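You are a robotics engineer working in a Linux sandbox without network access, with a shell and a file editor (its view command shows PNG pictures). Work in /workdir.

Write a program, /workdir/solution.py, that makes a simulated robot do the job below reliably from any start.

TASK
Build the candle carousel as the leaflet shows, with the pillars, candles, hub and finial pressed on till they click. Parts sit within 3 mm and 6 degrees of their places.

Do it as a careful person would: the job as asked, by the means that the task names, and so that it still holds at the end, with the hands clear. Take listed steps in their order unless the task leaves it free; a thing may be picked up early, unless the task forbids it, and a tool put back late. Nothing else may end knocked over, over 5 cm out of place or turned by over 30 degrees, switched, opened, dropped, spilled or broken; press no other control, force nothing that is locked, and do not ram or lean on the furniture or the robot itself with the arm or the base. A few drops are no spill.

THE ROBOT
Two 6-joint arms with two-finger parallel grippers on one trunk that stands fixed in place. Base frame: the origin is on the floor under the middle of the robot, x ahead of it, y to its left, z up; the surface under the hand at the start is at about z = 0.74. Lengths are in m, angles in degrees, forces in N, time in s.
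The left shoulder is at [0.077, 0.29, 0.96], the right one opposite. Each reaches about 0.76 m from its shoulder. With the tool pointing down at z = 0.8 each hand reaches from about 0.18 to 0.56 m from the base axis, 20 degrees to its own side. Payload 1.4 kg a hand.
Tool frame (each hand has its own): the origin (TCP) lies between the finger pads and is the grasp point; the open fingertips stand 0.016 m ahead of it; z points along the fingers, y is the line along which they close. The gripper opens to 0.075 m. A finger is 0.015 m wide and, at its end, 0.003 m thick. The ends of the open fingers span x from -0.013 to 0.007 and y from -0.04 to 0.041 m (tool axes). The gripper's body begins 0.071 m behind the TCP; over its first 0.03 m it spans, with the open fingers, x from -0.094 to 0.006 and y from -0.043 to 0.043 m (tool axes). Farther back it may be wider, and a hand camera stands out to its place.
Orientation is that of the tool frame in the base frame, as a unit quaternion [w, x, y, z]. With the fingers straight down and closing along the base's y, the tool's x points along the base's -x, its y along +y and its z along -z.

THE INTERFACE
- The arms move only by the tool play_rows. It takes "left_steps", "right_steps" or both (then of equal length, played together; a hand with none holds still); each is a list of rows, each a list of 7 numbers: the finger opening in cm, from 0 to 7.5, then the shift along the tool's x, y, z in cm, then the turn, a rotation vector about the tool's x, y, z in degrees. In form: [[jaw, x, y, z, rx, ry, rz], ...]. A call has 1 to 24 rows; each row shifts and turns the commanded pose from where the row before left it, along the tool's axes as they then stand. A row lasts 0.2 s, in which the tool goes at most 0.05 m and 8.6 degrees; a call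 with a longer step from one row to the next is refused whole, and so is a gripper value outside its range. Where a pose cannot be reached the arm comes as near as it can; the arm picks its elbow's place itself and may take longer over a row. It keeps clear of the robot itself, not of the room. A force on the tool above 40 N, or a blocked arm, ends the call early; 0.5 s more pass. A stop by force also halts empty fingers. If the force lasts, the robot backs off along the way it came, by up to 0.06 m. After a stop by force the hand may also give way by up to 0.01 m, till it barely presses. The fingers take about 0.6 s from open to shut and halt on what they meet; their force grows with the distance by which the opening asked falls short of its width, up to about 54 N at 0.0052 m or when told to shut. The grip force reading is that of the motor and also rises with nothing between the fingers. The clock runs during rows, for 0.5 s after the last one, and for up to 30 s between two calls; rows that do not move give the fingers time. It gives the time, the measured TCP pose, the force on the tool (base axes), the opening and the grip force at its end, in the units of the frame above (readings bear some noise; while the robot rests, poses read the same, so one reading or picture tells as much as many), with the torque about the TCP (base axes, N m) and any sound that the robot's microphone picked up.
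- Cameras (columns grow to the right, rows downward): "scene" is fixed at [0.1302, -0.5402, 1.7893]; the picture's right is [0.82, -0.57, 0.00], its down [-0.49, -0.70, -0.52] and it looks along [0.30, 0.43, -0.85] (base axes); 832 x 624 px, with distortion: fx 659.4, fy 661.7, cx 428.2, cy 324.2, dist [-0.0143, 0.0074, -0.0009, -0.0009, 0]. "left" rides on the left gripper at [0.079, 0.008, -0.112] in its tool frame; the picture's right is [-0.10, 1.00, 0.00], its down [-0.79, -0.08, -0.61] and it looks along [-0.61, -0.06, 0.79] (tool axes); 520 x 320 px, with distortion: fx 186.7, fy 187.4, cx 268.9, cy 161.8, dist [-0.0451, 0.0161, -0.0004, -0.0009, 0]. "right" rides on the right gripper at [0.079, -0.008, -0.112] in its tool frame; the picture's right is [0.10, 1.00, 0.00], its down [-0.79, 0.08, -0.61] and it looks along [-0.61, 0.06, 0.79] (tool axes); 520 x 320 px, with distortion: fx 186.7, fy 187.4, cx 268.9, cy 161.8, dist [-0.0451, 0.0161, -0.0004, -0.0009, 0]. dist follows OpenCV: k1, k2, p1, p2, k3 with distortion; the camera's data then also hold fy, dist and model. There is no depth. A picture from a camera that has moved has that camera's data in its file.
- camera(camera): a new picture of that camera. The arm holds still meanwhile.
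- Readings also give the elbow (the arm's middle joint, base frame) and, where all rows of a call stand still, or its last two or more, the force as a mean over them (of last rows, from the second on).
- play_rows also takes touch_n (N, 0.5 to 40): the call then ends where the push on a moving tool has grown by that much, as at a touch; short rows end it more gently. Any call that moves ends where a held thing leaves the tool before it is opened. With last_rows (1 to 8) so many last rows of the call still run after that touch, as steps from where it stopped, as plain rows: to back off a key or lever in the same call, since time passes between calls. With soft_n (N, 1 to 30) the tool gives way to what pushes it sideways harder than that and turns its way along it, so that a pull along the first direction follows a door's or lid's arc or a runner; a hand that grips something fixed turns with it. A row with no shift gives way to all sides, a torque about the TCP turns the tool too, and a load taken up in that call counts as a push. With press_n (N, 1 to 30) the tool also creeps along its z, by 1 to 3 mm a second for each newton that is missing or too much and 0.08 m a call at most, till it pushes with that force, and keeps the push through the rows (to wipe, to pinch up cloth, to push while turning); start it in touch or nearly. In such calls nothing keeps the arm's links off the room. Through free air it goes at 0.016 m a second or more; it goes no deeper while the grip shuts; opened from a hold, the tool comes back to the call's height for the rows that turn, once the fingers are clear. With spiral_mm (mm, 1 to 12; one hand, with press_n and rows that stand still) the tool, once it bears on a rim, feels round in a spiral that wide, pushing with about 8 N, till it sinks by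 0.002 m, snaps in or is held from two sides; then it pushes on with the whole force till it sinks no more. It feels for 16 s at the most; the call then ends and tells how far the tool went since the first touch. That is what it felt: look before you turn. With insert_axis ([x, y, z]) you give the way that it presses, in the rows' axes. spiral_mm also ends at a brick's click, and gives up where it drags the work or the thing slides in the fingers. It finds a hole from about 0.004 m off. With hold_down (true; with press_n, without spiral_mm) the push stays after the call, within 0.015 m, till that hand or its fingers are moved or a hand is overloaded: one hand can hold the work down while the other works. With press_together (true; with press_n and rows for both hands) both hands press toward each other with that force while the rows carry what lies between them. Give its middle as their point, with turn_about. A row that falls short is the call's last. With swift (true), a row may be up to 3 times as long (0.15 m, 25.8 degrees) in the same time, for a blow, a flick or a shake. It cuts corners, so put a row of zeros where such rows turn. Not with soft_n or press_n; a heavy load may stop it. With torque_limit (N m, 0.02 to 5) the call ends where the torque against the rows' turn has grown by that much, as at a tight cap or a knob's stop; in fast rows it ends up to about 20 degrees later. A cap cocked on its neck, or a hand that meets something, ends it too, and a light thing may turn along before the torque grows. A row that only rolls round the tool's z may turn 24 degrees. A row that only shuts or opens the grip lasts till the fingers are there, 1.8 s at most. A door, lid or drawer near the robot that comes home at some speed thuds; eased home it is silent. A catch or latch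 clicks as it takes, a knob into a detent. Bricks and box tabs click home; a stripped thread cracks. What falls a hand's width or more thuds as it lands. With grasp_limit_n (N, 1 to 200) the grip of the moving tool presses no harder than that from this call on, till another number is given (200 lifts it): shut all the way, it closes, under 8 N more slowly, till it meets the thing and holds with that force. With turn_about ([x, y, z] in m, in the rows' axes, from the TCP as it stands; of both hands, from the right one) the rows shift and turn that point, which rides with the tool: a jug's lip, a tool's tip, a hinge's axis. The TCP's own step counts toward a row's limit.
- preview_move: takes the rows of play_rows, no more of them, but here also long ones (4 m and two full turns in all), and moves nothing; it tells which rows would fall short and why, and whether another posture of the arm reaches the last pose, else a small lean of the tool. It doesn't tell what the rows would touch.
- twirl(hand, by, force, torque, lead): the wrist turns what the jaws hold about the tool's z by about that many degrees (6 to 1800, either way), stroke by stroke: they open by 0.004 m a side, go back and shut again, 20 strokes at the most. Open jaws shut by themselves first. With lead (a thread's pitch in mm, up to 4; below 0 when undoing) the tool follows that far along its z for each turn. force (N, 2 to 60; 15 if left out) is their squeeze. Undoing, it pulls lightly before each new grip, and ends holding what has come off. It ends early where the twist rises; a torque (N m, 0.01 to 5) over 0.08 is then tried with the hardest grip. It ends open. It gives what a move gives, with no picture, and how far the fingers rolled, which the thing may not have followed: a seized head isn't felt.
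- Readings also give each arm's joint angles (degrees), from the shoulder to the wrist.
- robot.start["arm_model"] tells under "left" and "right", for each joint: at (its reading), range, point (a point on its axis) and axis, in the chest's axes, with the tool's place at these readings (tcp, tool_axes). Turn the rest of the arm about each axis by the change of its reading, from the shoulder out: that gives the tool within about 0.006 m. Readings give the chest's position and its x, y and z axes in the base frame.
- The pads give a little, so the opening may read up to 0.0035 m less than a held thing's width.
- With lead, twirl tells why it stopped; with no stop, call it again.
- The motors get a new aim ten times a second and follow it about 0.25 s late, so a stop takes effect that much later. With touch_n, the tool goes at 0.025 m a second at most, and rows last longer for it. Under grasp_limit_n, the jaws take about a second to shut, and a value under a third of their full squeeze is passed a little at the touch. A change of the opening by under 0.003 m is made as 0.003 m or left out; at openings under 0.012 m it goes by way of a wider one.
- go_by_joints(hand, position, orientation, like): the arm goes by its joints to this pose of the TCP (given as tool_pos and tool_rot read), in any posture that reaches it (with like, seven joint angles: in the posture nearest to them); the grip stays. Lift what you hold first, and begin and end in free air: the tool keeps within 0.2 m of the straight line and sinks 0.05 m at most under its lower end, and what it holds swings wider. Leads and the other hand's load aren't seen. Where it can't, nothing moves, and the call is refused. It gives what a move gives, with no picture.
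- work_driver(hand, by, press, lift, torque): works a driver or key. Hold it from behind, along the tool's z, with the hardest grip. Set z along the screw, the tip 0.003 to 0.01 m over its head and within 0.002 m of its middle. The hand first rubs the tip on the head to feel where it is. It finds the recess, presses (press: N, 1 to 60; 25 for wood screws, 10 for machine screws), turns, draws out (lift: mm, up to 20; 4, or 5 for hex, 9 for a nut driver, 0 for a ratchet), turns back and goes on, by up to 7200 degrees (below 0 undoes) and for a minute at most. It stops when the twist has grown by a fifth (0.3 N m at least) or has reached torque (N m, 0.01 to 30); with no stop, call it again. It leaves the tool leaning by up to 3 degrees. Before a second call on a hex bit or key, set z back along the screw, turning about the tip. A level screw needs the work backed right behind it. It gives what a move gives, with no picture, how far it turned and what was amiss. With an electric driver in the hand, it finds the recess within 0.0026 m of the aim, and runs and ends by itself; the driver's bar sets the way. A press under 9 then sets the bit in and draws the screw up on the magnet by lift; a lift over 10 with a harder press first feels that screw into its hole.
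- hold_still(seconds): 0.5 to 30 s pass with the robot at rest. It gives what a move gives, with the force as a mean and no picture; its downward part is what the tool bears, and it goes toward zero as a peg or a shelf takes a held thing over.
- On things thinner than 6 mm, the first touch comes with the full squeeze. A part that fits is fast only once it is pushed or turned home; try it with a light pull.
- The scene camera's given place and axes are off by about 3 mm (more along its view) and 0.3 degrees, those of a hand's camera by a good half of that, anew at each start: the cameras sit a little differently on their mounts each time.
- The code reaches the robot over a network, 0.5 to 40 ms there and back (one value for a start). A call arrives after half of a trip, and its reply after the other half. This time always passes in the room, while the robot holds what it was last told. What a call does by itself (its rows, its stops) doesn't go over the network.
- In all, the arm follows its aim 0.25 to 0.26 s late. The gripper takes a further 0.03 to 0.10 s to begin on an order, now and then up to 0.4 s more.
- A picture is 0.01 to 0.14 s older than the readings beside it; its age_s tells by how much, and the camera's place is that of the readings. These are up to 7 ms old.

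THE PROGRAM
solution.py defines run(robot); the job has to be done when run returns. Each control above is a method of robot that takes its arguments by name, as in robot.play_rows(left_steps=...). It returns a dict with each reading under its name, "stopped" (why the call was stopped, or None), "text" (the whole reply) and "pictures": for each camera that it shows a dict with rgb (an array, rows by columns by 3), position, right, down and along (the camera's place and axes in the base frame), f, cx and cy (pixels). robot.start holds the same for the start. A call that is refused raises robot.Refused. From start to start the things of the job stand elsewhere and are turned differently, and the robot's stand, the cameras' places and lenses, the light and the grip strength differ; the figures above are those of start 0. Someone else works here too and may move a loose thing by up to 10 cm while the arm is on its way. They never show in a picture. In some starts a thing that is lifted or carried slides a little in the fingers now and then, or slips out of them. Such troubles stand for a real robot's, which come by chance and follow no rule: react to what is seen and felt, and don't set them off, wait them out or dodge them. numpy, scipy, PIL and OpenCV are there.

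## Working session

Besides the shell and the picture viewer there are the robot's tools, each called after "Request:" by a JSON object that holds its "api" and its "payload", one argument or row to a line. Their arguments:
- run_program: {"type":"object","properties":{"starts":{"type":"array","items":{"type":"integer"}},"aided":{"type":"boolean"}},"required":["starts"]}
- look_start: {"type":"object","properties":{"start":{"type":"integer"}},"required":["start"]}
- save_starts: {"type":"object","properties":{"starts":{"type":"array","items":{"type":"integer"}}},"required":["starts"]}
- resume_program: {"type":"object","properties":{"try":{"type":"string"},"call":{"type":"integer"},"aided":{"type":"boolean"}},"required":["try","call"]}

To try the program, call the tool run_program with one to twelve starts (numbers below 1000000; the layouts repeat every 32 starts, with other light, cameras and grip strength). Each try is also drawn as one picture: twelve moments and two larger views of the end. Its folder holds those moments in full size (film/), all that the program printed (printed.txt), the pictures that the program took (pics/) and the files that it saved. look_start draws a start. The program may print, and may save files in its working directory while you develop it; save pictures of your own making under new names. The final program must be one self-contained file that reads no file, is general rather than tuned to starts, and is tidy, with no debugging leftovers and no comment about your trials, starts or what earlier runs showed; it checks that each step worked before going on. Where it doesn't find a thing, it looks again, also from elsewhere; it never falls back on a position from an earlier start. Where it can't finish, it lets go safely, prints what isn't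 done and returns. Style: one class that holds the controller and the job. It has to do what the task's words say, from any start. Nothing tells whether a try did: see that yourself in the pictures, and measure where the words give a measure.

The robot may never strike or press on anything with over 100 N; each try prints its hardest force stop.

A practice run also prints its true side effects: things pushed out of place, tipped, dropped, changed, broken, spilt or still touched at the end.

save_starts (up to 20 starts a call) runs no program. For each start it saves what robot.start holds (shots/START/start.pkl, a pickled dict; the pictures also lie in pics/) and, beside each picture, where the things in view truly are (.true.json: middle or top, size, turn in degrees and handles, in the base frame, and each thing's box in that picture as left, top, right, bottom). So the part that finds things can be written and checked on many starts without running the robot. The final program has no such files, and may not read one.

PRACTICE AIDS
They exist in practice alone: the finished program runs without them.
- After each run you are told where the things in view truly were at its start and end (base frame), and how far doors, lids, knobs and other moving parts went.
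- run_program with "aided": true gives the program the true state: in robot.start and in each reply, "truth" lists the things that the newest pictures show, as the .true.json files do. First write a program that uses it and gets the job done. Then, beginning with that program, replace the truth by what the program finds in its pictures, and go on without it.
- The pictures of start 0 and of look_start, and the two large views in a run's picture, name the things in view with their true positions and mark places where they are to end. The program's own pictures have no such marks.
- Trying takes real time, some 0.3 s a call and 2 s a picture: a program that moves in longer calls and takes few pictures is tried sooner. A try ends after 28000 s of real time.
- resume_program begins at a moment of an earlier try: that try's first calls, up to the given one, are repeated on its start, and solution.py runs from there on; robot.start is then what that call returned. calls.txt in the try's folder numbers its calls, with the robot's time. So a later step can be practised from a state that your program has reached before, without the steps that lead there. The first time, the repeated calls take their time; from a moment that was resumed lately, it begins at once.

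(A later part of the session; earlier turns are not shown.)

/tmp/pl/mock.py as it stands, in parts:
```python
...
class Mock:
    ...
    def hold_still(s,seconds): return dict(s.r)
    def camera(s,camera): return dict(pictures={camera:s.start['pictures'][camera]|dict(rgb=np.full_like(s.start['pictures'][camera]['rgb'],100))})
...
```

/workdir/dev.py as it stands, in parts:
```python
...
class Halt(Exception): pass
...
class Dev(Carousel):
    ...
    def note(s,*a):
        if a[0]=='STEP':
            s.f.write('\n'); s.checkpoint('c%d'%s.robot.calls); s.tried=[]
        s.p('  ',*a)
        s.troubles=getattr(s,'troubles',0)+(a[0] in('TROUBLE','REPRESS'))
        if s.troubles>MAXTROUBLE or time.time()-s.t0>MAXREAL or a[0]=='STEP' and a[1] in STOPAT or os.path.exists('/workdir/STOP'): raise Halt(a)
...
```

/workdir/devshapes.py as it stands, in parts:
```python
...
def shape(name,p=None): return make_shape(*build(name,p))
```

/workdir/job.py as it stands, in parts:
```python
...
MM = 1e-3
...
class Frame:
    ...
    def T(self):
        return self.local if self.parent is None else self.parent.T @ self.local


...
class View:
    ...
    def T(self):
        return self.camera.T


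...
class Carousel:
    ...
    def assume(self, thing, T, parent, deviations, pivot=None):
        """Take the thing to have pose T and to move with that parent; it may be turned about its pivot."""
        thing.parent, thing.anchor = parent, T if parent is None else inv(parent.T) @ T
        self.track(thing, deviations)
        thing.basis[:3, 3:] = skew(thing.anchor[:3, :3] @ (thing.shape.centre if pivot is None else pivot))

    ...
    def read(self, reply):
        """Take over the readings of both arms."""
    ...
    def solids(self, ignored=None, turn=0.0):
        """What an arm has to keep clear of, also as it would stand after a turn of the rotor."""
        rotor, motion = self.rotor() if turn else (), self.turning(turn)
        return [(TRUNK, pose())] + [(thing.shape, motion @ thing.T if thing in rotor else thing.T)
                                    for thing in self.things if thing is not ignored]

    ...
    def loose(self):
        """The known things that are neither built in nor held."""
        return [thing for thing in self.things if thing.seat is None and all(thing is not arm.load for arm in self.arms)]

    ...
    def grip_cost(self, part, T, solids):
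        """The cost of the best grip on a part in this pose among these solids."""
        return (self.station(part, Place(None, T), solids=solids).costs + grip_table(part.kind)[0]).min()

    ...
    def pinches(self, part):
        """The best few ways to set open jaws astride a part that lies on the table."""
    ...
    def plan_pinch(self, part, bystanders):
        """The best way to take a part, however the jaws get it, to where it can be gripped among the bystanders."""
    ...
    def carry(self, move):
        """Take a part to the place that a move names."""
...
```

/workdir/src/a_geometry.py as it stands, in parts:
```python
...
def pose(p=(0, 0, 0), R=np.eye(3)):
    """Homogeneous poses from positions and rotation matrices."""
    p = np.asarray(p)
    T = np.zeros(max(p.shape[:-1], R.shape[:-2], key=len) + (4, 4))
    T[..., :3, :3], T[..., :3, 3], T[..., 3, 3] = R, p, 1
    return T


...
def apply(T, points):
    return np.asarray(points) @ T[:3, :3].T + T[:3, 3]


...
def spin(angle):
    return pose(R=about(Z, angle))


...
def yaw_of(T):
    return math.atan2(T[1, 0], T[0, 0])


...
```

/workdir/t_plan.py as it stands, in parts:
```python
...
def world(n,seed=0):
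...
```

```bash
cd /workdir && sed -i "s/^MAXTROUBLE,MAXREAL,STOPAT=.*/MAXTROUBLE,MAXREAL,STOPAT=12,3300,()/" dev.py && cat > exp_pinch.py <<'E'
import sys; sys.path.insert(0,'/workdir')
import os
os.environ['OMP_NUM_THREADS']=os.environ['OPENBLAS_NUM_THREADS']='1'
from dev import *
import traceback
class X(Dev):
    def advance(s,kind):
        for p in s.loose():
            if p.kind in('tree','vane','yoke') and p.parent is None and s.grip_cost(p,p.T,s.solids(p))>20:
                m=s.plan_pinch(p,s.solids(p)); s.note('HARD',p.kind,p.T[:3,3]/MM,m.cost)
                if m.part: return s.carry(m)
        if getattr(s,'idle',0)>2: raise Halt('done')
        s.idle=getattr(s,'idle',0)+1; s.read(s.robot.hold_still(seconds=12))
def run(robot):
    s=X(robot)
    s.verbose=False; import job; job.print=lambda *a: None if a[0]=='Setback:' else print(*a)
    try: s.run()
    except Halt as h: print('HALT',h)
    except Exception: s.p(traceback.format_exc()); print(traceback.format_exc()[-300:])
    print('real %.0fs robot %.0fs'%(time.time()-s.t0,s.t))
E
cp exp_pinch.py solution.py
```

```text
(no output)
```

Request:
{"api": "run_program", "payload": {
  "starts": [0,4,9,10,16,21],
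  "aided": true
}}

```text
start 0: the program ran to its end; ended at 162 s after 53 calls; force stops 0; side effects: none; picture: runs/047_start0/film.png
truly, at the start (base frame, m): carousel base middle [0.504, 0.101, 0.756], turned -93.0 degrees; turntable middle [0.311, -0.35, 0.83], turned -70.0 degrees; fir tree middle [0.485, -0.121, 0.771], turned -172.0 degrees; fir tree middle [0.272, 0.006, 0.771], turned 43.0 degrees; fir tree middle [0.299, -0.045, 0.771], turned -175.0 degrees; three-armed yoke middle [0.622, -0.37, 0.752], turned -167.0 degrees; vane middle [0.405, 0.566, 0.747], turned 64.0 degrees; vane middle [0.381, 0.321, 0.752], turned 61.0 degrees; vane middle [0.593, 0.293, 0.747], turned 10.0 degrees; vane middle [0.642, 0.541, 0.747], turned -177.0 degrees; vane middle [0.54, 0.39, 0.767], turned 0.0 degrees; vane middle [0.705, 0.375, 0.747], turned -95.0 degrees; pillar middle [0.428, -0.088, 0.825], turned -92.0 degrees; candle middle [0.373, -0.086, 0.783], turned -92.0 degrees; pillar middle [0.426, -0.14, 0.825], turned -92.0 degrees; candle middle [0.371, -0.138, 0.783], turned -92.0 degrees
truly, at the end (base frame, m): carousel base middle [0.504, 0.101, 0.756], turned -93.0 degrees; turntable middle [0.311, -0.35, 0.83], turned -70.0 degrees; fir tree middle [0.485, -0.121, 0.771], turned -172.0 degrees; fir tree middle [0.272, 0.006, 0.771], turned 43.0 degrees; fir tree middle [0.299, -0.045, 0.771], turned -175.0 degrees; three-armed yoke middle [0.622, -0.37, 0.752], turned -167.0 degrees; vane middle [0.405, 0.566, 0.747], turned 64.0 degrees; vane middle [0.593, 0.293, 0.747], turned 10.0 degrees; vane middle [0.642, 0.541, 0.747], turned -177.0 degrees; vane middle [0.54, 0.39, 0.767], turned 0.0 degrees; vane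 middle [0.351, -0.009, 0.752], turned -70.0 degrees; pillar middle [0.428, -0.088, 0.825], turned -92.0 degrees; candle middle [0.373, -0.086, 0.783], turned -92.0 degrees; pillar middle [0.426, -0.14, 0.825], turned -92.0 degrees; candle middle [0.371, -0.138, 0.783], turned -92.0 degrees; pillar middle [0.424, -0.192, 0.825], turned -92.0 degrees
HALT done
real 138s robot 107s

start 4: the program ran to its end; ended at 169 s after 50 calls; force stops 0; side effects: none; picture: runs/047_start4/film.png
truly, at the start (base frame, m): carousel base middle [0.505, 0.009, 0.756], turned -95.0 degrees; turntable middle [0.433, -0.53, 0.83], turned -122.0 degrees; fir tree middle [0.638, -0.242, 0.771], turned 84.0 degrees; fir tree middle [0.355, -0.104, 0.752], turned 1.0 degrees; fir tree middle [0.319, -0.215, 0.771], turned 107.0 degrees; three-armed yoke middle [0.651, -0.385, 0.752], turned -78.0 degrees; vane middle [0.342, 0.392, 0.755], turned -64.0 degrees; vane middle [0.44, 0.29, 0.767], turned 0.0 degrees; vane middle [0.44, 0.215, 0.767], turned 0.0 degrees; vane middle [0.431, 0.429, 0.751], turned 80.0 degrees; vane middle [0.755, 0.37, 0.747], turned 43.0 degrees; vane middle [0.681, 0.059, 0.747], turned -83.0 degrees; pillar middle [0.473, -0.178, 0.825], turned -90.0 degrees; candle middle [0.418, -0.178, 0.783], turned -90.0 degrees; pillar middle [0.473, -0.23, 0.825], turned -90.0 degrees; candle middle [0.418, -0.23, 0.783], turned -90.0 degrees
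truly, at the end (base frame, m): carousel base middle [0.505, 0.009, 0.756], turned -95.0 degrees; turntable middle [0.433, -0.53, 0.83], turned -122.0 degrees; fir tree middle [0.638, -0.242, 0.771], turned 84.0 degrees; fir tree middle [0.355, -0.104, 0.752], turned 1.0 degrees; fir tree middle [0.319, -0.215, 0.771], turned 107.0 degrees; three-armed yoke middle [0.651, -0.385, 0.752], turned -78.0 degrees; vane middle [0.342, 0.392, 0.755], turned -64.0 degrees; vane middle [0.44, 0.29, 0.767], turned 0.0 degrees; vane middle [0.44, 0.215, 0.767], turned 0.0 degrees; vane middle [0.431, 0.429, 0.751], turned 80.0 degrees; vane middle [0.755, 0.37, 0.747], turned 43.0 degrees; vane middle [0.713, 0.044, 0.747], turned -65.0 degrees; pillar middle [0.473, -0.178, 0.825], turned -90.0 degrees; candle middle [0.418, -0.178, 0.783], turned -90.0 degrees; pillar middle [0.473, -0.23, 0.825], turned -90.0 degrees; candle middle [0.418, -0.23, 0.783], turned -90.0 degrees
HALT done
real 141s robot 106s

start 9: the program ran to its end; ended at 155 s after 55 calls; force stops 0; side effects: none; picture: runs/047_start9/film.png
truly, at the start (base frame, m): carousel base middle [0.514, 0.035, 0.756], turned -95.0 degrees; turntable middle [0.413, -0.467, 0.838], turned -63.0 degrees; fir tree middle [0.568, -0.164, 0.771], turned 24.0 degrees; fir tree middle [0.304, -0.32, 0.751], turned 176.0 degrees; fir tree middle [0.614, -0.175, 0.771], turned -170.0 degrees; three-armed yoke middle [0.629, -0.374, 0.752], turned -6.0 degrees; vane middle [0.451, 0.411, 0.767], turned -3.0 degrees; vane middle [0.448, 0.336, 0.767], turned -3.0 degrees; vane middle [0.351, 0.272, 0.747], turned 107.0 degrees; vane middle [0.648, 0.469, 0.747], turned 14.0 degrees; vane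 middle [0.484, 0.543, 0.747], turned -63.0 degrees; vane middle [0.656, 0.245, 0.747], turned -159.0 degrees; pillar middle [0.457, -0.153, 0.825], turned -98.0 degrees; candle middle [0.403, -0.146, 0.783], turned -98.0 degrees; pillar middle [0.45, -0.205, 0.825], turned -98.0 degrees; candle middle [0.396, -0.198, 0.783], turned -98.0 degrees
truly, at the end (base frame, m): carousel base middle [0.514, 0.035, 0.756], turned -95.0 degrees; turntable middle [0.413, -0.467, 0.838], turned -63.0 degrees; fir tree middle [0.568, -0.164, 0.771], turned 24.0 degrees; fir tree middle [0.304, -0.32, 0.751], turned 176.0 degrees; fir tree middle [0.614, -0.175, 0.771], turned -170.0 degrees; three-armed yoke middle [0.629, -0.374, 0.752], turned -6.0 degrees; vane middle [0.45, 0.411, 0.767], turned -3.0 degrees; vane middle [0.447, 0.336, 0.767], turned -3.0 degrees; vane middle [0.357, 0.274, 0.747], turned 111.0 degrees; vane middle [0.773, 0.423, 0.747], turned 133.0 degrees; vane middle [0.484, 0.543, 0.747], turned -63.0 degrees; vane middle [0.354, 0.567, 0.747], turned 110.0 degrees; pillar middle [0.457, -0.153, 0.825], turned -98.0 degrees; candle middle [0.403, -0.146, 0.783], turned -98.0 degrees; pillar middle [0.45, -0.205, 0.825], turned -98.0 degrees; candle middle [0.396, -0.198, 0.783], turned -98.0 degrees
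HALT done
real 118s robot 106s

start 10: the program ran to its end; ended at 153 s after 48 calls; force stops 0; side effects: none; picture: runs/047_start10/film.png
truly, at the start (base frame, m): carousel base middle [0.423, 0.157, 0.756], turned -85.0 degrees; turntable middle [0.289, -0.372, 0.83], turned -80.0 degrees; fir tree middle [0.263, 0.118, 0.771], turned -148.0 degrees; fir tree middle [0.206, 0.061, 0.771], turned -3.0 degrees; fir tree middle [0.187, -0.107, 0.751], turned -126.0 degrees; three-armed yoke middle [0.567, -0.221, 0.752], turned -109.0 degrees; vane middle [0.529, 0.375, 0.747], turned -94.0 degrees; vane middle [0.34, 0.44, 0.767], turned 0.0 degrees; vane middle [0.299, 0.318, 0.75], turned 5.0 degrees; vane middle [0.384, 0.63, 0.747], turned -69.0 degrees; vane middle [0.237, 0.478, 0.747], turned 101.0 degrees; vane middle [0.553, 0.525, 0.747], turned 11.0 degrees; pillar middle [0.36, -0.025, 0.825], turned -81.0 degrees; candle middle [0.306, -0.034, 0.783], turned -81.0 degrees; pillar middle [0.369, -0.076, 0.825], turned -81.0 degrees; candle middle [0.315, -0.085, 0.783], turned -81.0 degrees
truly, at the end (base frame, m): carousel base middle [0.423, 0.157, 0.756], turned -85.0 degrees; turntable middle [0.289, -0.372, 0.83], turned -80.0 degrees; fir tree middle [0.263, 0.118, 0.771], turned -148.0 degrees; fir tree middle [0.206, 0.061, 0.771], turned -3.0 degrees; fir tree middle [0.187, -0.107, 0.751], turned -126.0 degrees; three-armed yoke middle [0.567, -0.221, 0.752], turned -109.0 degrees; vane middle [0.529, 0.375, 0.747], turned -94.0 degrees; vane middle [0.34, 0.44, 0.767], turned 0.0 degrees; vane middle [0.299, 0.318, 0.75], turned 5.0 degrees; vane middle [0.384, 0.63, 0.747], turned -69.0 degrees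; vane middle [0.237, 0.478, 0.747], turned 101.0 degrees; vane middle [0.553, 0.525, 0.747], turned 11.0 degrees; pillar middle [0.36, -0.025, 0.825], turned -81.0 degrees; candle middle [0.306, -0.034, 0.783], turned -81.0 degrees; pillar middle [0.369, -0.076, 0.825], turned -81.0 degrees; candle middle [0.315, -0.085, 0.783], turned -81.0 degrees
HALT done
real 96s robot 102s

start 16: the program ran to its end; ended at 107 s after 31 calls; force stops 0; side effects: none; picture: runs/047_start16/film.png
truly, at the start (base frame, m): carousel base middle [0.532, 0.021, 0.756], turned -85.0 degrees; turntable middle [0.427, -0.516, 0.83], turned -63.0 degrees; fir tree middle [0.311, -0.163, 0.771], turned -88.0 degrees; fir tree middle [0.354, 0.002, 0.771], turned 57.0 degrees; fir tree middle [0.317, -0.105, 0.771], turned 130.0 degrees; three-armed yoke middle [0.614, -0.341, 0.752], turned 21.0 degrees; vane middle [0.402, 0.351, 0.767], turned 9.0 degrees; vane middle [0.612, 0.457, 0.747], turned 54.0 degrees; vane middle [0.424, 0.203, 0.767], turned 9.0 degrees; vane middle [0.459, 0.504, 0.747], turned -21.0 degrees; vane middle [0.772, 0.301, 0.747], turned 94.0 degrees; vane middle [0.572, 0.225, 0.767], turned 9.0 degrees; pillar middle [0.473, -0.178, 0.825], turned -90.0 degrees; candle middle [0.418, -0.178, 0.783], turned -90.0 degrees; pillar middle [0.473, -0.23, 0.825], turned -90.0 degrees; candle middle [0.418, -0.23, 0.783], turned -90.0 degrees
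truly, at the end (base frame, m): carousel base middle [0.532, 0.021, 0.756], turned -85.0 degrees; turntable middle [0.427, -0.516, 0.83], turned -63.0 degrees; fir tree middle [0.311, -0.163, 0.771], turned -88.0 degrees; fir tree middle [0.354, 0.002, 0.771], turned 57.0 degrees; fir tree middle [0.317, -0.105, 0.771], turned 130.0 degrees; three-armed yoke middle [0.614, -0.341, 0.752], turned 21.0 degrees; vane middle [0.402, 0.351, 0.767], turned 9.0 degrees; vane middle [0.612, 0.457, 0.747], turned 54.0 degrees; vane middle [0.424, 0.203, 0.767], turned 9.0 degrees; vane middle [0.459, 0.504, 0.747], turned -21.0 degrees; vane middle [0.846, 0.394, 0.747], turned -165.0 degrees; vane middle [0.572, 0.225, 0.767], turned 9.0 degrees; pillar middle [0.473, -0.178, 0.825], turned -90.0 degrees; candle middle [0.418, -0.178, 0.783], turned -90.0 degrees; pillar middle [0.473, -0.23, 0.825], turned -90.0 degrees; candle middle [0.418, -0.23, 0.783], turned -90.0 degrees
HALT done
real 81s robot 57s

start 21: the program ran to its end; ended at 217 s after 81 calls; force stops 1, the hardest at 41 N; side effects: none; picture: runs/047_start21/film.png
truly, at the start (base frame, m): carousel base middle [0.378, 0.0, 0.756], turned -90.0 degrees; turntable middle [0.246, -0.523, 0.838], turned 24.0 degrees; fir tree middle [0.195, -0.278, 0.759], turned 72.0 degrees; fir tree middle [0.189, -0.378, 0.751], turned 86.0 degrees; fir tree middle [0.261, -0.331, 0.763], turned -77.0 degrees; three-armed yoke middle [0.547, -0.331, 0.752], turned 71.0 degrees; vane middle [0.398, 0.523, 0.747], turned 134.0 degrees; vane middle [0.307, 0.284, 0.767], turned -5.0 degrees; vane middle [0.301, 0.209, 0.767], turned -5.0 degrees; vane middle [0.527, 0.357, 0.747], turned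 -68.0 degrees; vane middle [0.574, 0.073, 0.747], turned -118.0 degrees; vane middle [0.19, 0.241, 0.747], turned -96.0 degrees; pillar middle [0.341, -0.168, 0.825], turned -85.0 degrees; candle middle [0.286, -0.172, 0.783], turned -85.0 degrees; pillar middle [0.345, -0.22, 0.825], turned -85.0 degrees; candle middle [0.29, -0.224, 0.783], turned -85.0 degrees
truly, at the end (base frame, m): carousel base middle [0.378, 0.0, 0.756], turned -90.0 degrees; turntable middle [0.246, -0.523, 0.838], turned 24.0 degrees; fir tree middle [0.285, -0.352, 0.763], turned -145.0 degrees; three-armed yoke middle [0.553, -0.331, 0.753], turned 71.0 degrees; vane middle [0.378, 0.655, 0.744], turned -108.0 degrees; vane middle [0.307, 0.284, 0.767], turned -5.0 degrees; vane middle [0.301, 0.209, 0.767], turned -5.0 degrees; vane middle [0.527, 0.357, 0.747], turned -68.0 degrees; vane middle [0.574, 0.073, 0.747], turned -118.0 degrees; vane middle [0.19, 0.241, 0.747], turned -96.0 degrees; pillar middle [0.499, -0.331, 0.837], turned -147.0 degrees; candle middle [0.496, -0.297, 0.795], turned -175.0 degrees; pillar middle [0.473, -0.363, 0.833], turned -165.0 degrees; candle middle [0.444, -0.303, 0.79], turned 173.0 degrees; pillar middle [0.388, -0.384, 0.825], turned -163.0 degrees; candle middle [0.492, -0.25, 0.779], turned -115.0 degrees
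HALT done
real 161s robot 173s
```

```bash
cd /workdir && for s in 0 4 9 10 16; do echo "== $s"; awk '/STEP/{f=1} f' runs/047_start$s/log.txt | grep -v "CHECKPOINT\|^$\|LOOK\|DOUBT" | cut -c1-190 | head -24; done
```

```text
== 0
[60]    STEP turntable
[60]    HARD vane [703.9 415.6 751.4] 10.469785182777262
[60]    MOVE vane left cost 10.5 from [703.9 415.6 751.4] to table [273.7 208.3 752.3] grip [25.  0.  5.] [-0.1  0.8 -0.5] askew turns 0.026 [0.2 0.5 0.8]
[76]    confirm vane 0.81/109 True [ 0.4  0.6 -0.3] [ 0.  -0.1 -0.2]
[79]    near 0.61/133
[82]    gentle 10.8
[84]    shut 10.1 0.0 [-3.4  0.  -0.9]
[86]    load 0.97/69
[100]    load 0.96/59
[100]    SIGHT turntable 0.67 was 0.57 [ 350.2 -345.2  741. ] False [ 0.6 -4.5 -0.2]
[107]    RELEASED vane 0.34/49 [0.3 0.8 0.2] tilt 1.8
[107]    SIGHT hub 0.73 was 0.56 [299.1  84.  740.2] False [0.2 1.5 0.7]
[107]    STEP turntable
[107]    SIGHT turntable 0.67 was 0.60 [ 345.9 -336.9  741. ] False [-3.8  7.8  0.7]
[107]    STEP turntable
[107]    STEP turntable
[107]    STEP turntable
== 4
[59]    STEP turntable
[59]    HARD vane [680.4 112.2 752.5] 8.20562080009703
[59]    MOVE vane left cost 8.2 from [680.4 112.2 752.5] to table [382.7 521.8 752.3] grip [5. 0. 5.] [ 0.5  0.8 -0.4] askew turns 0.075 [-0.8  0.6  0.2]
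[77]    SIGHT hub 0.84 was 0.59 [663.5 227.4 739.9] False [ 0.6  0.3 -0.4]
[77]    confirm vane 0.86/112 True [ 0.2  0.1 -0.5] [ 0.  -0.2 -0. ]
[79]    near 0.76/124
[86]    gentle 0.0
[87]    shut 0.0 0.0 [-0.7  0.4  2.8]
[90]    TROUBLE the jaws missed the vane
[90]    STEP turntable
[90]    SIGHT vane 1.14 new [697.1  93.9 750.9] False 
[90]    SIGHT tree 0.92 was 0.56 [ 323.9 -211.1  739.9] False [0.1 0.  0.3]
[90]    HARD vane [697.4  93.8 750.3] 9.573425707353287
[90]    MOVE vane left cost 9.6 from [697.4  93.8 750.3] to table [353.  520.7 752.3] grip [25.  0.  5.] [ 0.7  0.7 -0.2] askew turns 0.075 [-0.6  0.7  0.4]
[106]    SIGHT vane 0.82 was 0.77 [710.7  90.  758.6] False [13.4 -3.2  7.1]
[106]    confirm vane 0.77/105 True [14.7 -4.5  7.9] [-65.7 159.5  20.9]
[106]    TROUBLE the vane lies otherwise than expected
[106]    STEP turntable
[106]    SIGHT vane 0.95 was 0.59 [703.7  95.4 753.7] False [-5.7  4.7 -5.3]
[106]    HARD vane [704.5  94.9 755.3] inf
[106]    STEP turntable
[106]    HARD vane [704.6  94.8 755.5] inf
[106]    STEP turntable
[106]    HARD vane [704.5  94.6 755.7] inf
== 9
[59]    STEP turntable
[59]    SIGHT leaflet 0.67 was 0.58 [792.9 139.  741. ] False [0.  0.1 0.1]
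[59]    SIGHT vane 1.28 was 0.01 [822.9 378.6 752.3] False [84.  32.6  1.4]
[59]    SIGHT leaflet 0.67 was 0.58 [792.9 139.  741. ] False [-0.   0.1  0. ]
[59]    HARD vane [588.8 344.4 751.8] 9.816347515311726
[59]    MOVE vane left cost 9.8 from [588.8 344.4 751.8] to table [383.1 513.  752.3] grip [25.  0.  5.] [ 0.4  0.6 -0.7] askew turns 0.026 [-0.4  0.8  0.4]
[80]    confirm vane 0.79/86 True [ 0.  -0.  -0.5] [ 0.1 -0.3 -0. ]
[83]    near 0.68/72
[88]    gentle 9.8
[90]    shut 9.0 0.0 [ 3.3 -1.8 -1.5]
[91]    load 0.78/63
[99]    load 0.60/59
[99]    SIGHT leaflet 0.68 was 0.58 [792.7 138.9 741. ] False [ 0.4 -0.3 -1.2]
[106]    RELEASED vane 0.85/110 [-1.8 -2.1 -1.3] tilt 0.9
[106]    STEP turntable
[106]    HARD vane [823.3 378.7 750.9] inf
[106]    STEP turntable
[106]    HARD vane [823.3 378.7 750.9] inf
[106]    STEP turntable
[106]    HARD vane [823.3 378.7 750.9] inf
[106]    STEP turntable
[106]    HARD vane [823.2 378.6 750.9] inf
== 10
[102]    STEP turntable
[102]    STEP turntable
[102]    STEP turntable
[102]    STEP turntable
== 16
[57]    STEP turntable
[57]    SIGHT vane 1.27 was 0.03 [907.1 416.  751.6] False [ 7.2 73.1 -1.9]
[57]    HARD vane [907.  416.  751.4] inf
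[57]    STEP turntable
[57]    HARD vane [907.  415.9 751.4] inf
[57]    STEP turntable
[57]    HARD vane [906.9 415.9 751.4] inf
[57]    STEP turntable
[57]    HARD vane [906.8 415.8 751.3] inf
```

```bash
cd /workdir && awk '/STEP/{f=1} f' runs/047_start21/log.txt | grep -v "CHECKPOINT\|^$\|DOUBT" | cut -c1-190 | head -70
```

```text
[96]    STEP turntable
[96] LOOK 18 scene moved [ 0.   0.7 -0.5 -0.  -0.  -0. ] 0.70s vane 0.37/60
[96] LOOK 19 scene moved [-0.1  0.3 -0.4 -0.  -0.  -0. ] 0.43s vane 0.36/63
[96]    HARD tree [ 160.2 -285.5  747.6] 10.412574075404184
[96]    MOVE tree right cost 10.4 from [ 160.2 -285.5  747.6] to table [ 418.6 -191.1  755.3] grip [ 0.  0. 45.] [ 0.8  0.2 -0.5] askew turns 0.075 [-0.2  1.   0.1]
[122] LOOK 20 right moved [ 0.3 -0.8  0.1  0.2  0.3  0. ] 1.16s hub 0.50/114 tree 0.33/58
[122]    confirm tree 0.33/58 True [-0.2  0.5  0.9] [-0.7  2.2 -1.7]
[126] LOOK 21 right moved [-0.3  0.3 -0.1 -0.   0.2  0.1] 0.42s pill 0.40/27 tree 0.54/34 fini 0.51/36 tree 0.21/31
[126]    near 0.21/31
[132]    gentle 6.3
[134]    shut 5.7 0.0 [-2.3  1.5  5.9]
[135] LOOK 22 right moved [ 0.2 -0.1 -0.6  0.1  0.1  0.1] 0.58s rack 0.08/172 pill 0.05/38 cand 0.04/48 tree 0.01/33 hub 0.49/118 tree 0.02/30
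[135]    load 0.02/30
[135]    SLID? 1 0.00/0 0.00/0
[146] LOOK 23 right moved [-1.3 -0.6  0.4  1.  -0.2 -0.5] 0.54s rack 0.01/240 bloc 0.01/100 pill 0.00/124 cand 0.00/25 cand 0.00/49 cand 0.00/62 pill 0.00/197 pill 0.01/161 tree 0.00/28 tree
[146]    load 0.01/61
[146]    SLID? 0 0.00/0 0.00/0
[146] LOOK 24 scene moved [ 0.2 -0.2  0.2  0.   0.   0. ] 0.97s rack 0.00/167 bloc 0.24/98 pill 0.01/61 cand 0.00/23 cand 0.01/22 cand 0.00/22 yoke 0.16/172 pill 0.08/53 pill 0.06/46 tree 0.
[146]    SIGHT rack 0.72 was 0.00 [ 441.2 -316.1  740. ] False [156.8 -82.2   0.1]
[146]    SIGHT yoke 0.79 was 0.16 [ 563.4 -348.4  740. ] False [5.6 0.2 0. ]
[146]    SIGHT block 0.91 was 0.24 [ 257.1 -417.2  740. ] False [  0.3 -17.5   0. ]
[146]    SIGHT candle 0.82 was 0.00 [ 438.2 -371.   766.1] False [ 48.9 -50.6  20.2]
[146] HELD UP stopped in row 7 (right hand): the force on the tool passed its limit at 41 N (the readings are from after the stop); the commanded pose is now the measured one stops so far: 1
[146]    TROUBLE the right arm was stopped
[146]    STEP turntable
[153] LOOK 25 right moved [ 1.5  0.4 -1.1 -0.5  0.   0.3] 0.31s tree 0.01/64 rack 0.12/105
[153]    load 0.01/64
[153]    SLID? 0 0.00/0 0.00/0
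[161] LOOK 26 right moved [ 0.6  3.3 -0.5  0.4 -0.4  0.2] 0.34s rack 0.09/171 yoke 0.09/101 pill 0.04/138 cand 0.18/93 cand 0.04/52 cand 0.32/67 tree 0.01/24
[161]    load 0.01/24
[161]    SLID? 0 0.00/0 0.00/0
[161] LOOK 27 scene moved [-0.  -0.1  0.1  0.  -0.   0. ] 0.52s rack 0.14/100 pill 0.02/65 cand 0.44/16 cand 0.26/25
[161]    SIGHT candle 1.14 was 0.26 [ 536.5 -305.5  756.5] False [ 94.7  63.4 -10.8]
[161]    SIGHT candle 0.72 was 0.44 [ 459.2 -338.5  763.1] False [ 18.1 -22.2  17.1]
[161]    SIGHT tree 0.86 new [ 272.5 -335.7  745.9] False 
[164] LOOK 28 right moved [-0.3  0.3  0.   0.  -0.   0.1] 0.22s yoke 0.11/62 cand 0.29/67 tree 0.00/30 rack 0.11/198 cand 0.00/19 cand 0.11/64
[164]    load 0.00/30
[164]    SLID? 0 0.00/0 0.00/0
[169]    down 7 0.1,-0.9,1.1/0.0 -0.0,-1.3,-2.5/0.0 -0.1,-0.9,-5.7/0.0 0.2,-0.1,-8.7/0.0
[169]    home [ 0.2 -0.1 -0.1] [-1.4 -0.4  0.9] soft 6.3
[171]    push 1 [ -2.6  -1.  -11.6] 0
[172]  play r 1 {'firm': True} at [ 475.1 -254.9  787.3] w 19.3 heard: thud
[173] LOOK 29 right moved [-0.2 -1.   0.4 -0.2  0.3 -0.4] 0.18s cand 0.54/52 rack 0.22/274 cand 0.02/49 tree 0.24/44
[173]    RELEASED tree 0.24/44 [ -0.    0.  -12.1] tilt 0.2
[173] LOOK 30 scene moved [ 0.1 -0.1  0.1  0.   0.   0. ] 0.44s cand 0.01/35 rack 0.13/105
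[173]    STEP turntable
[173] LOOK 31 scene moved [ 0.1 -0.1  0.2  0.   0.   0. ] 0.40s rack 0.13/104
[173]    SIGHT candle 0.84 was 0.59 [ 491.9 -309.6  746. ] True [-0.2 -0.3  0.1]
[173]    SIGHT candle 0.70 new [ 526.8 -278.9  766.1] False 
[173]    STEP turntable
[173] LOOK 32 scene moved [ 0.1 -0.1  0.2  0.   0.   0. ] 0.38s rack 0.13/102
[173]    SIGHT tree 0.87 was 0.59 [ 272.6 -335.7  745.7] False [-0.   0.1  0.1]
[173]    STEP turntable
[173] LOOK 33 scene moved [ 0.2 -0.1  0.2  0.   0.   0. ] 0.44s rack 0.14/106
```

View /workdir/runs/047_start21/film.png

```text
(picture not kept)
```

```bash
cd /workdir && ls data | tr '\n' ' ' && cat collect.py | head -40 && ls runs/047_start9 && ls runs | wc -l
```

```text
0.pkl 1.pkl 10.pkl 13.pkl 14.pkl 2.pkl 21.pkl 22.pkl 3.pkl 6.pkl s14.pkl s21.pkl s22.pkl s3.pkl s5.pkl w0.pkl w1.pkl w10.pkl w11.pkl w12.pkl w13.pkl w14.pkl w15.pkl w16.pkl w17.pkl w18.pkl w19.pkl w2.pkl w20.pkl w21.pkl w22.pkl w23.pkl w24.pkl w25.pkl w26.pkl w27.pkl w28.pkl w29.pkl w3.pkl w30.pkl w31.pkl w4.pkl w5.pkl w6.pkl w7.pkl w8.pkl w9.pkl import sys; sys.path.insert(0,'/workdir')
from dev import *
def run(robot):
    s=Carousel(robot); D=dict(start={k:v for k,v in robot.start.items()},shots=[]); last=[None]
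    rd=s.read
    def read(r): last[0]={k:v for k,v in r.items() if k not in('pictures','truth')}; rd(r)
    s.read=read
    def shot(name):
        r=robot.camera(camera=name); D['shots'].append((name,last[0],r['pictures'][name],r.get('truth')))
    for a in s.arms: s.park(a)
    shot('scene')
    for arm in s.arms:
        sg=-SIDE[arm.name]
        for p,hd,pt in (((.40,.16,1.0),-25,5),((.30,.08,1.0),-55,-5),((.30,.40,1.0),10,-5),((.44,.40,1.0),35,15)):
            s.travel(arm,pose((p[0],sg*p[1],p[2]),hand_axes(sg*hd*DEG,pt*DEG))); shot(arm.name)
        s.park(arm)
    pickle.dump(D,open('/workdir/data/%s.pkl'%os.getcwd().split('start')[-1],'wb'))
c22.ck
c46.ck
c50.ck
c52.ck
c54.ck
calls.txt
film
film.png
log.txt
looks
pics
plays.pkl
printed.txt
solution.py
81
```

```bash
cd /workdir && export OMP_NUM_THREADS=1 && cat > t_risk.py <<'E'
from t_plan import *
for n in range(int(sys.argv[1]),32,2):
    s,rng=world(n); o=[]
    for v in [t for t in s.things if t.kind=='vane' and t.T[2,3]<.757]:
        T0=v.T; piv=apply(T0,np.array([.128,0,0])); r=np.linalg.norm((piv-s.arms[0].foot)[:2])
        if r<.6: continue
        keep=s.things; s.things=[v]; row=''
        for a in range(0,360,20):
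            T=pose(piv)@spin(a*DEG)@pose(-piv)@T0; s.assume(v,T,None,FIRM)
            rc=np.linalg.norm((apply(T,v.shape.centre)-s.arms[0].foot)[:2])
            row+='.' if rc<.68 or s.grip_cost(v,T,s.solids(v))<99 else 'p' if s.pinches(v) else 'X'
        s.things=keep; s.assume(v,T0,None,FIRM)
        if 'X' in row: o.append('(%d,%d) yaw %d r%d %s'%(*(apply(T0,v.shape.centre)[:2]/MM),yaw_of(T0)/DEG,r/MM,row))
    if o: print(n,*o,sep=' | ',flush=True)
E
python3 t_risk.py 0 > /tmp/a.txt & python3 t_risk.py 1; wait; cat /tmp/a.txt
```

```text
1 | (600,390) yaw 16 r622 ........XXp.......
3 | (719,463) yaw 129 r651 ..XXXXpp.......... | (770,213) yaw 100 r698 pXXXXXXXpp........
7 | (629,244) yaw 26 r638 ......XXXXp.......
9 | (661,461) yaw 13 r697 ......XXXXXXXXp...
15 | (636,137) yaw 16 r664 .....XXXXXXp......
17 | (631,529) yaw 20 r690 ......XXXXXXXpp...
19 | (685,354) yaw 14 r701 ......XXXXXXXpp...
25 | (731,453) yaw 22 r763 ....XXXXXXXXXXpp.. | (637,339) yaw -26 r643 .........pXXpp....
31 | (582,485) yaw 38 r625 .......pXXp.......
2 | (602,539) yaw 74 r643 .....XXXXp........
4 | (762,372) yaw 42 r768 ...XXXXXXXXXXppp..
16 | (781,309) yaw 93 r723 pXXXXXXXXXpp...... | (622,466) yaw 53 r648 .....pXXXXp.......
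24 | (697,307) yaw 30 r704 .....XXXXXXXpp....
26 | (640,316) yaw -27 r646 .........XXXXp....
30 | (754,297) yaw -13 r767 .....XXXXXXXXXXXpp
```

```bash
cd /workdir && cat > exp_walk.py <<'E'
import pickle
def run(robot):
    D=[(0,robot.start.get('truth'))]
    for dt in [5]*16+[15]*4+[30]*3:
        t=robot.hold_still(seconds=dt)['t']; D.append((t,robot.camera(camera='scene').get('truth')))
    pickle.dump(D,open('walk.pkl','wb'))
E
cp exp_walk.py solution.py
```

```text
(no output)
```

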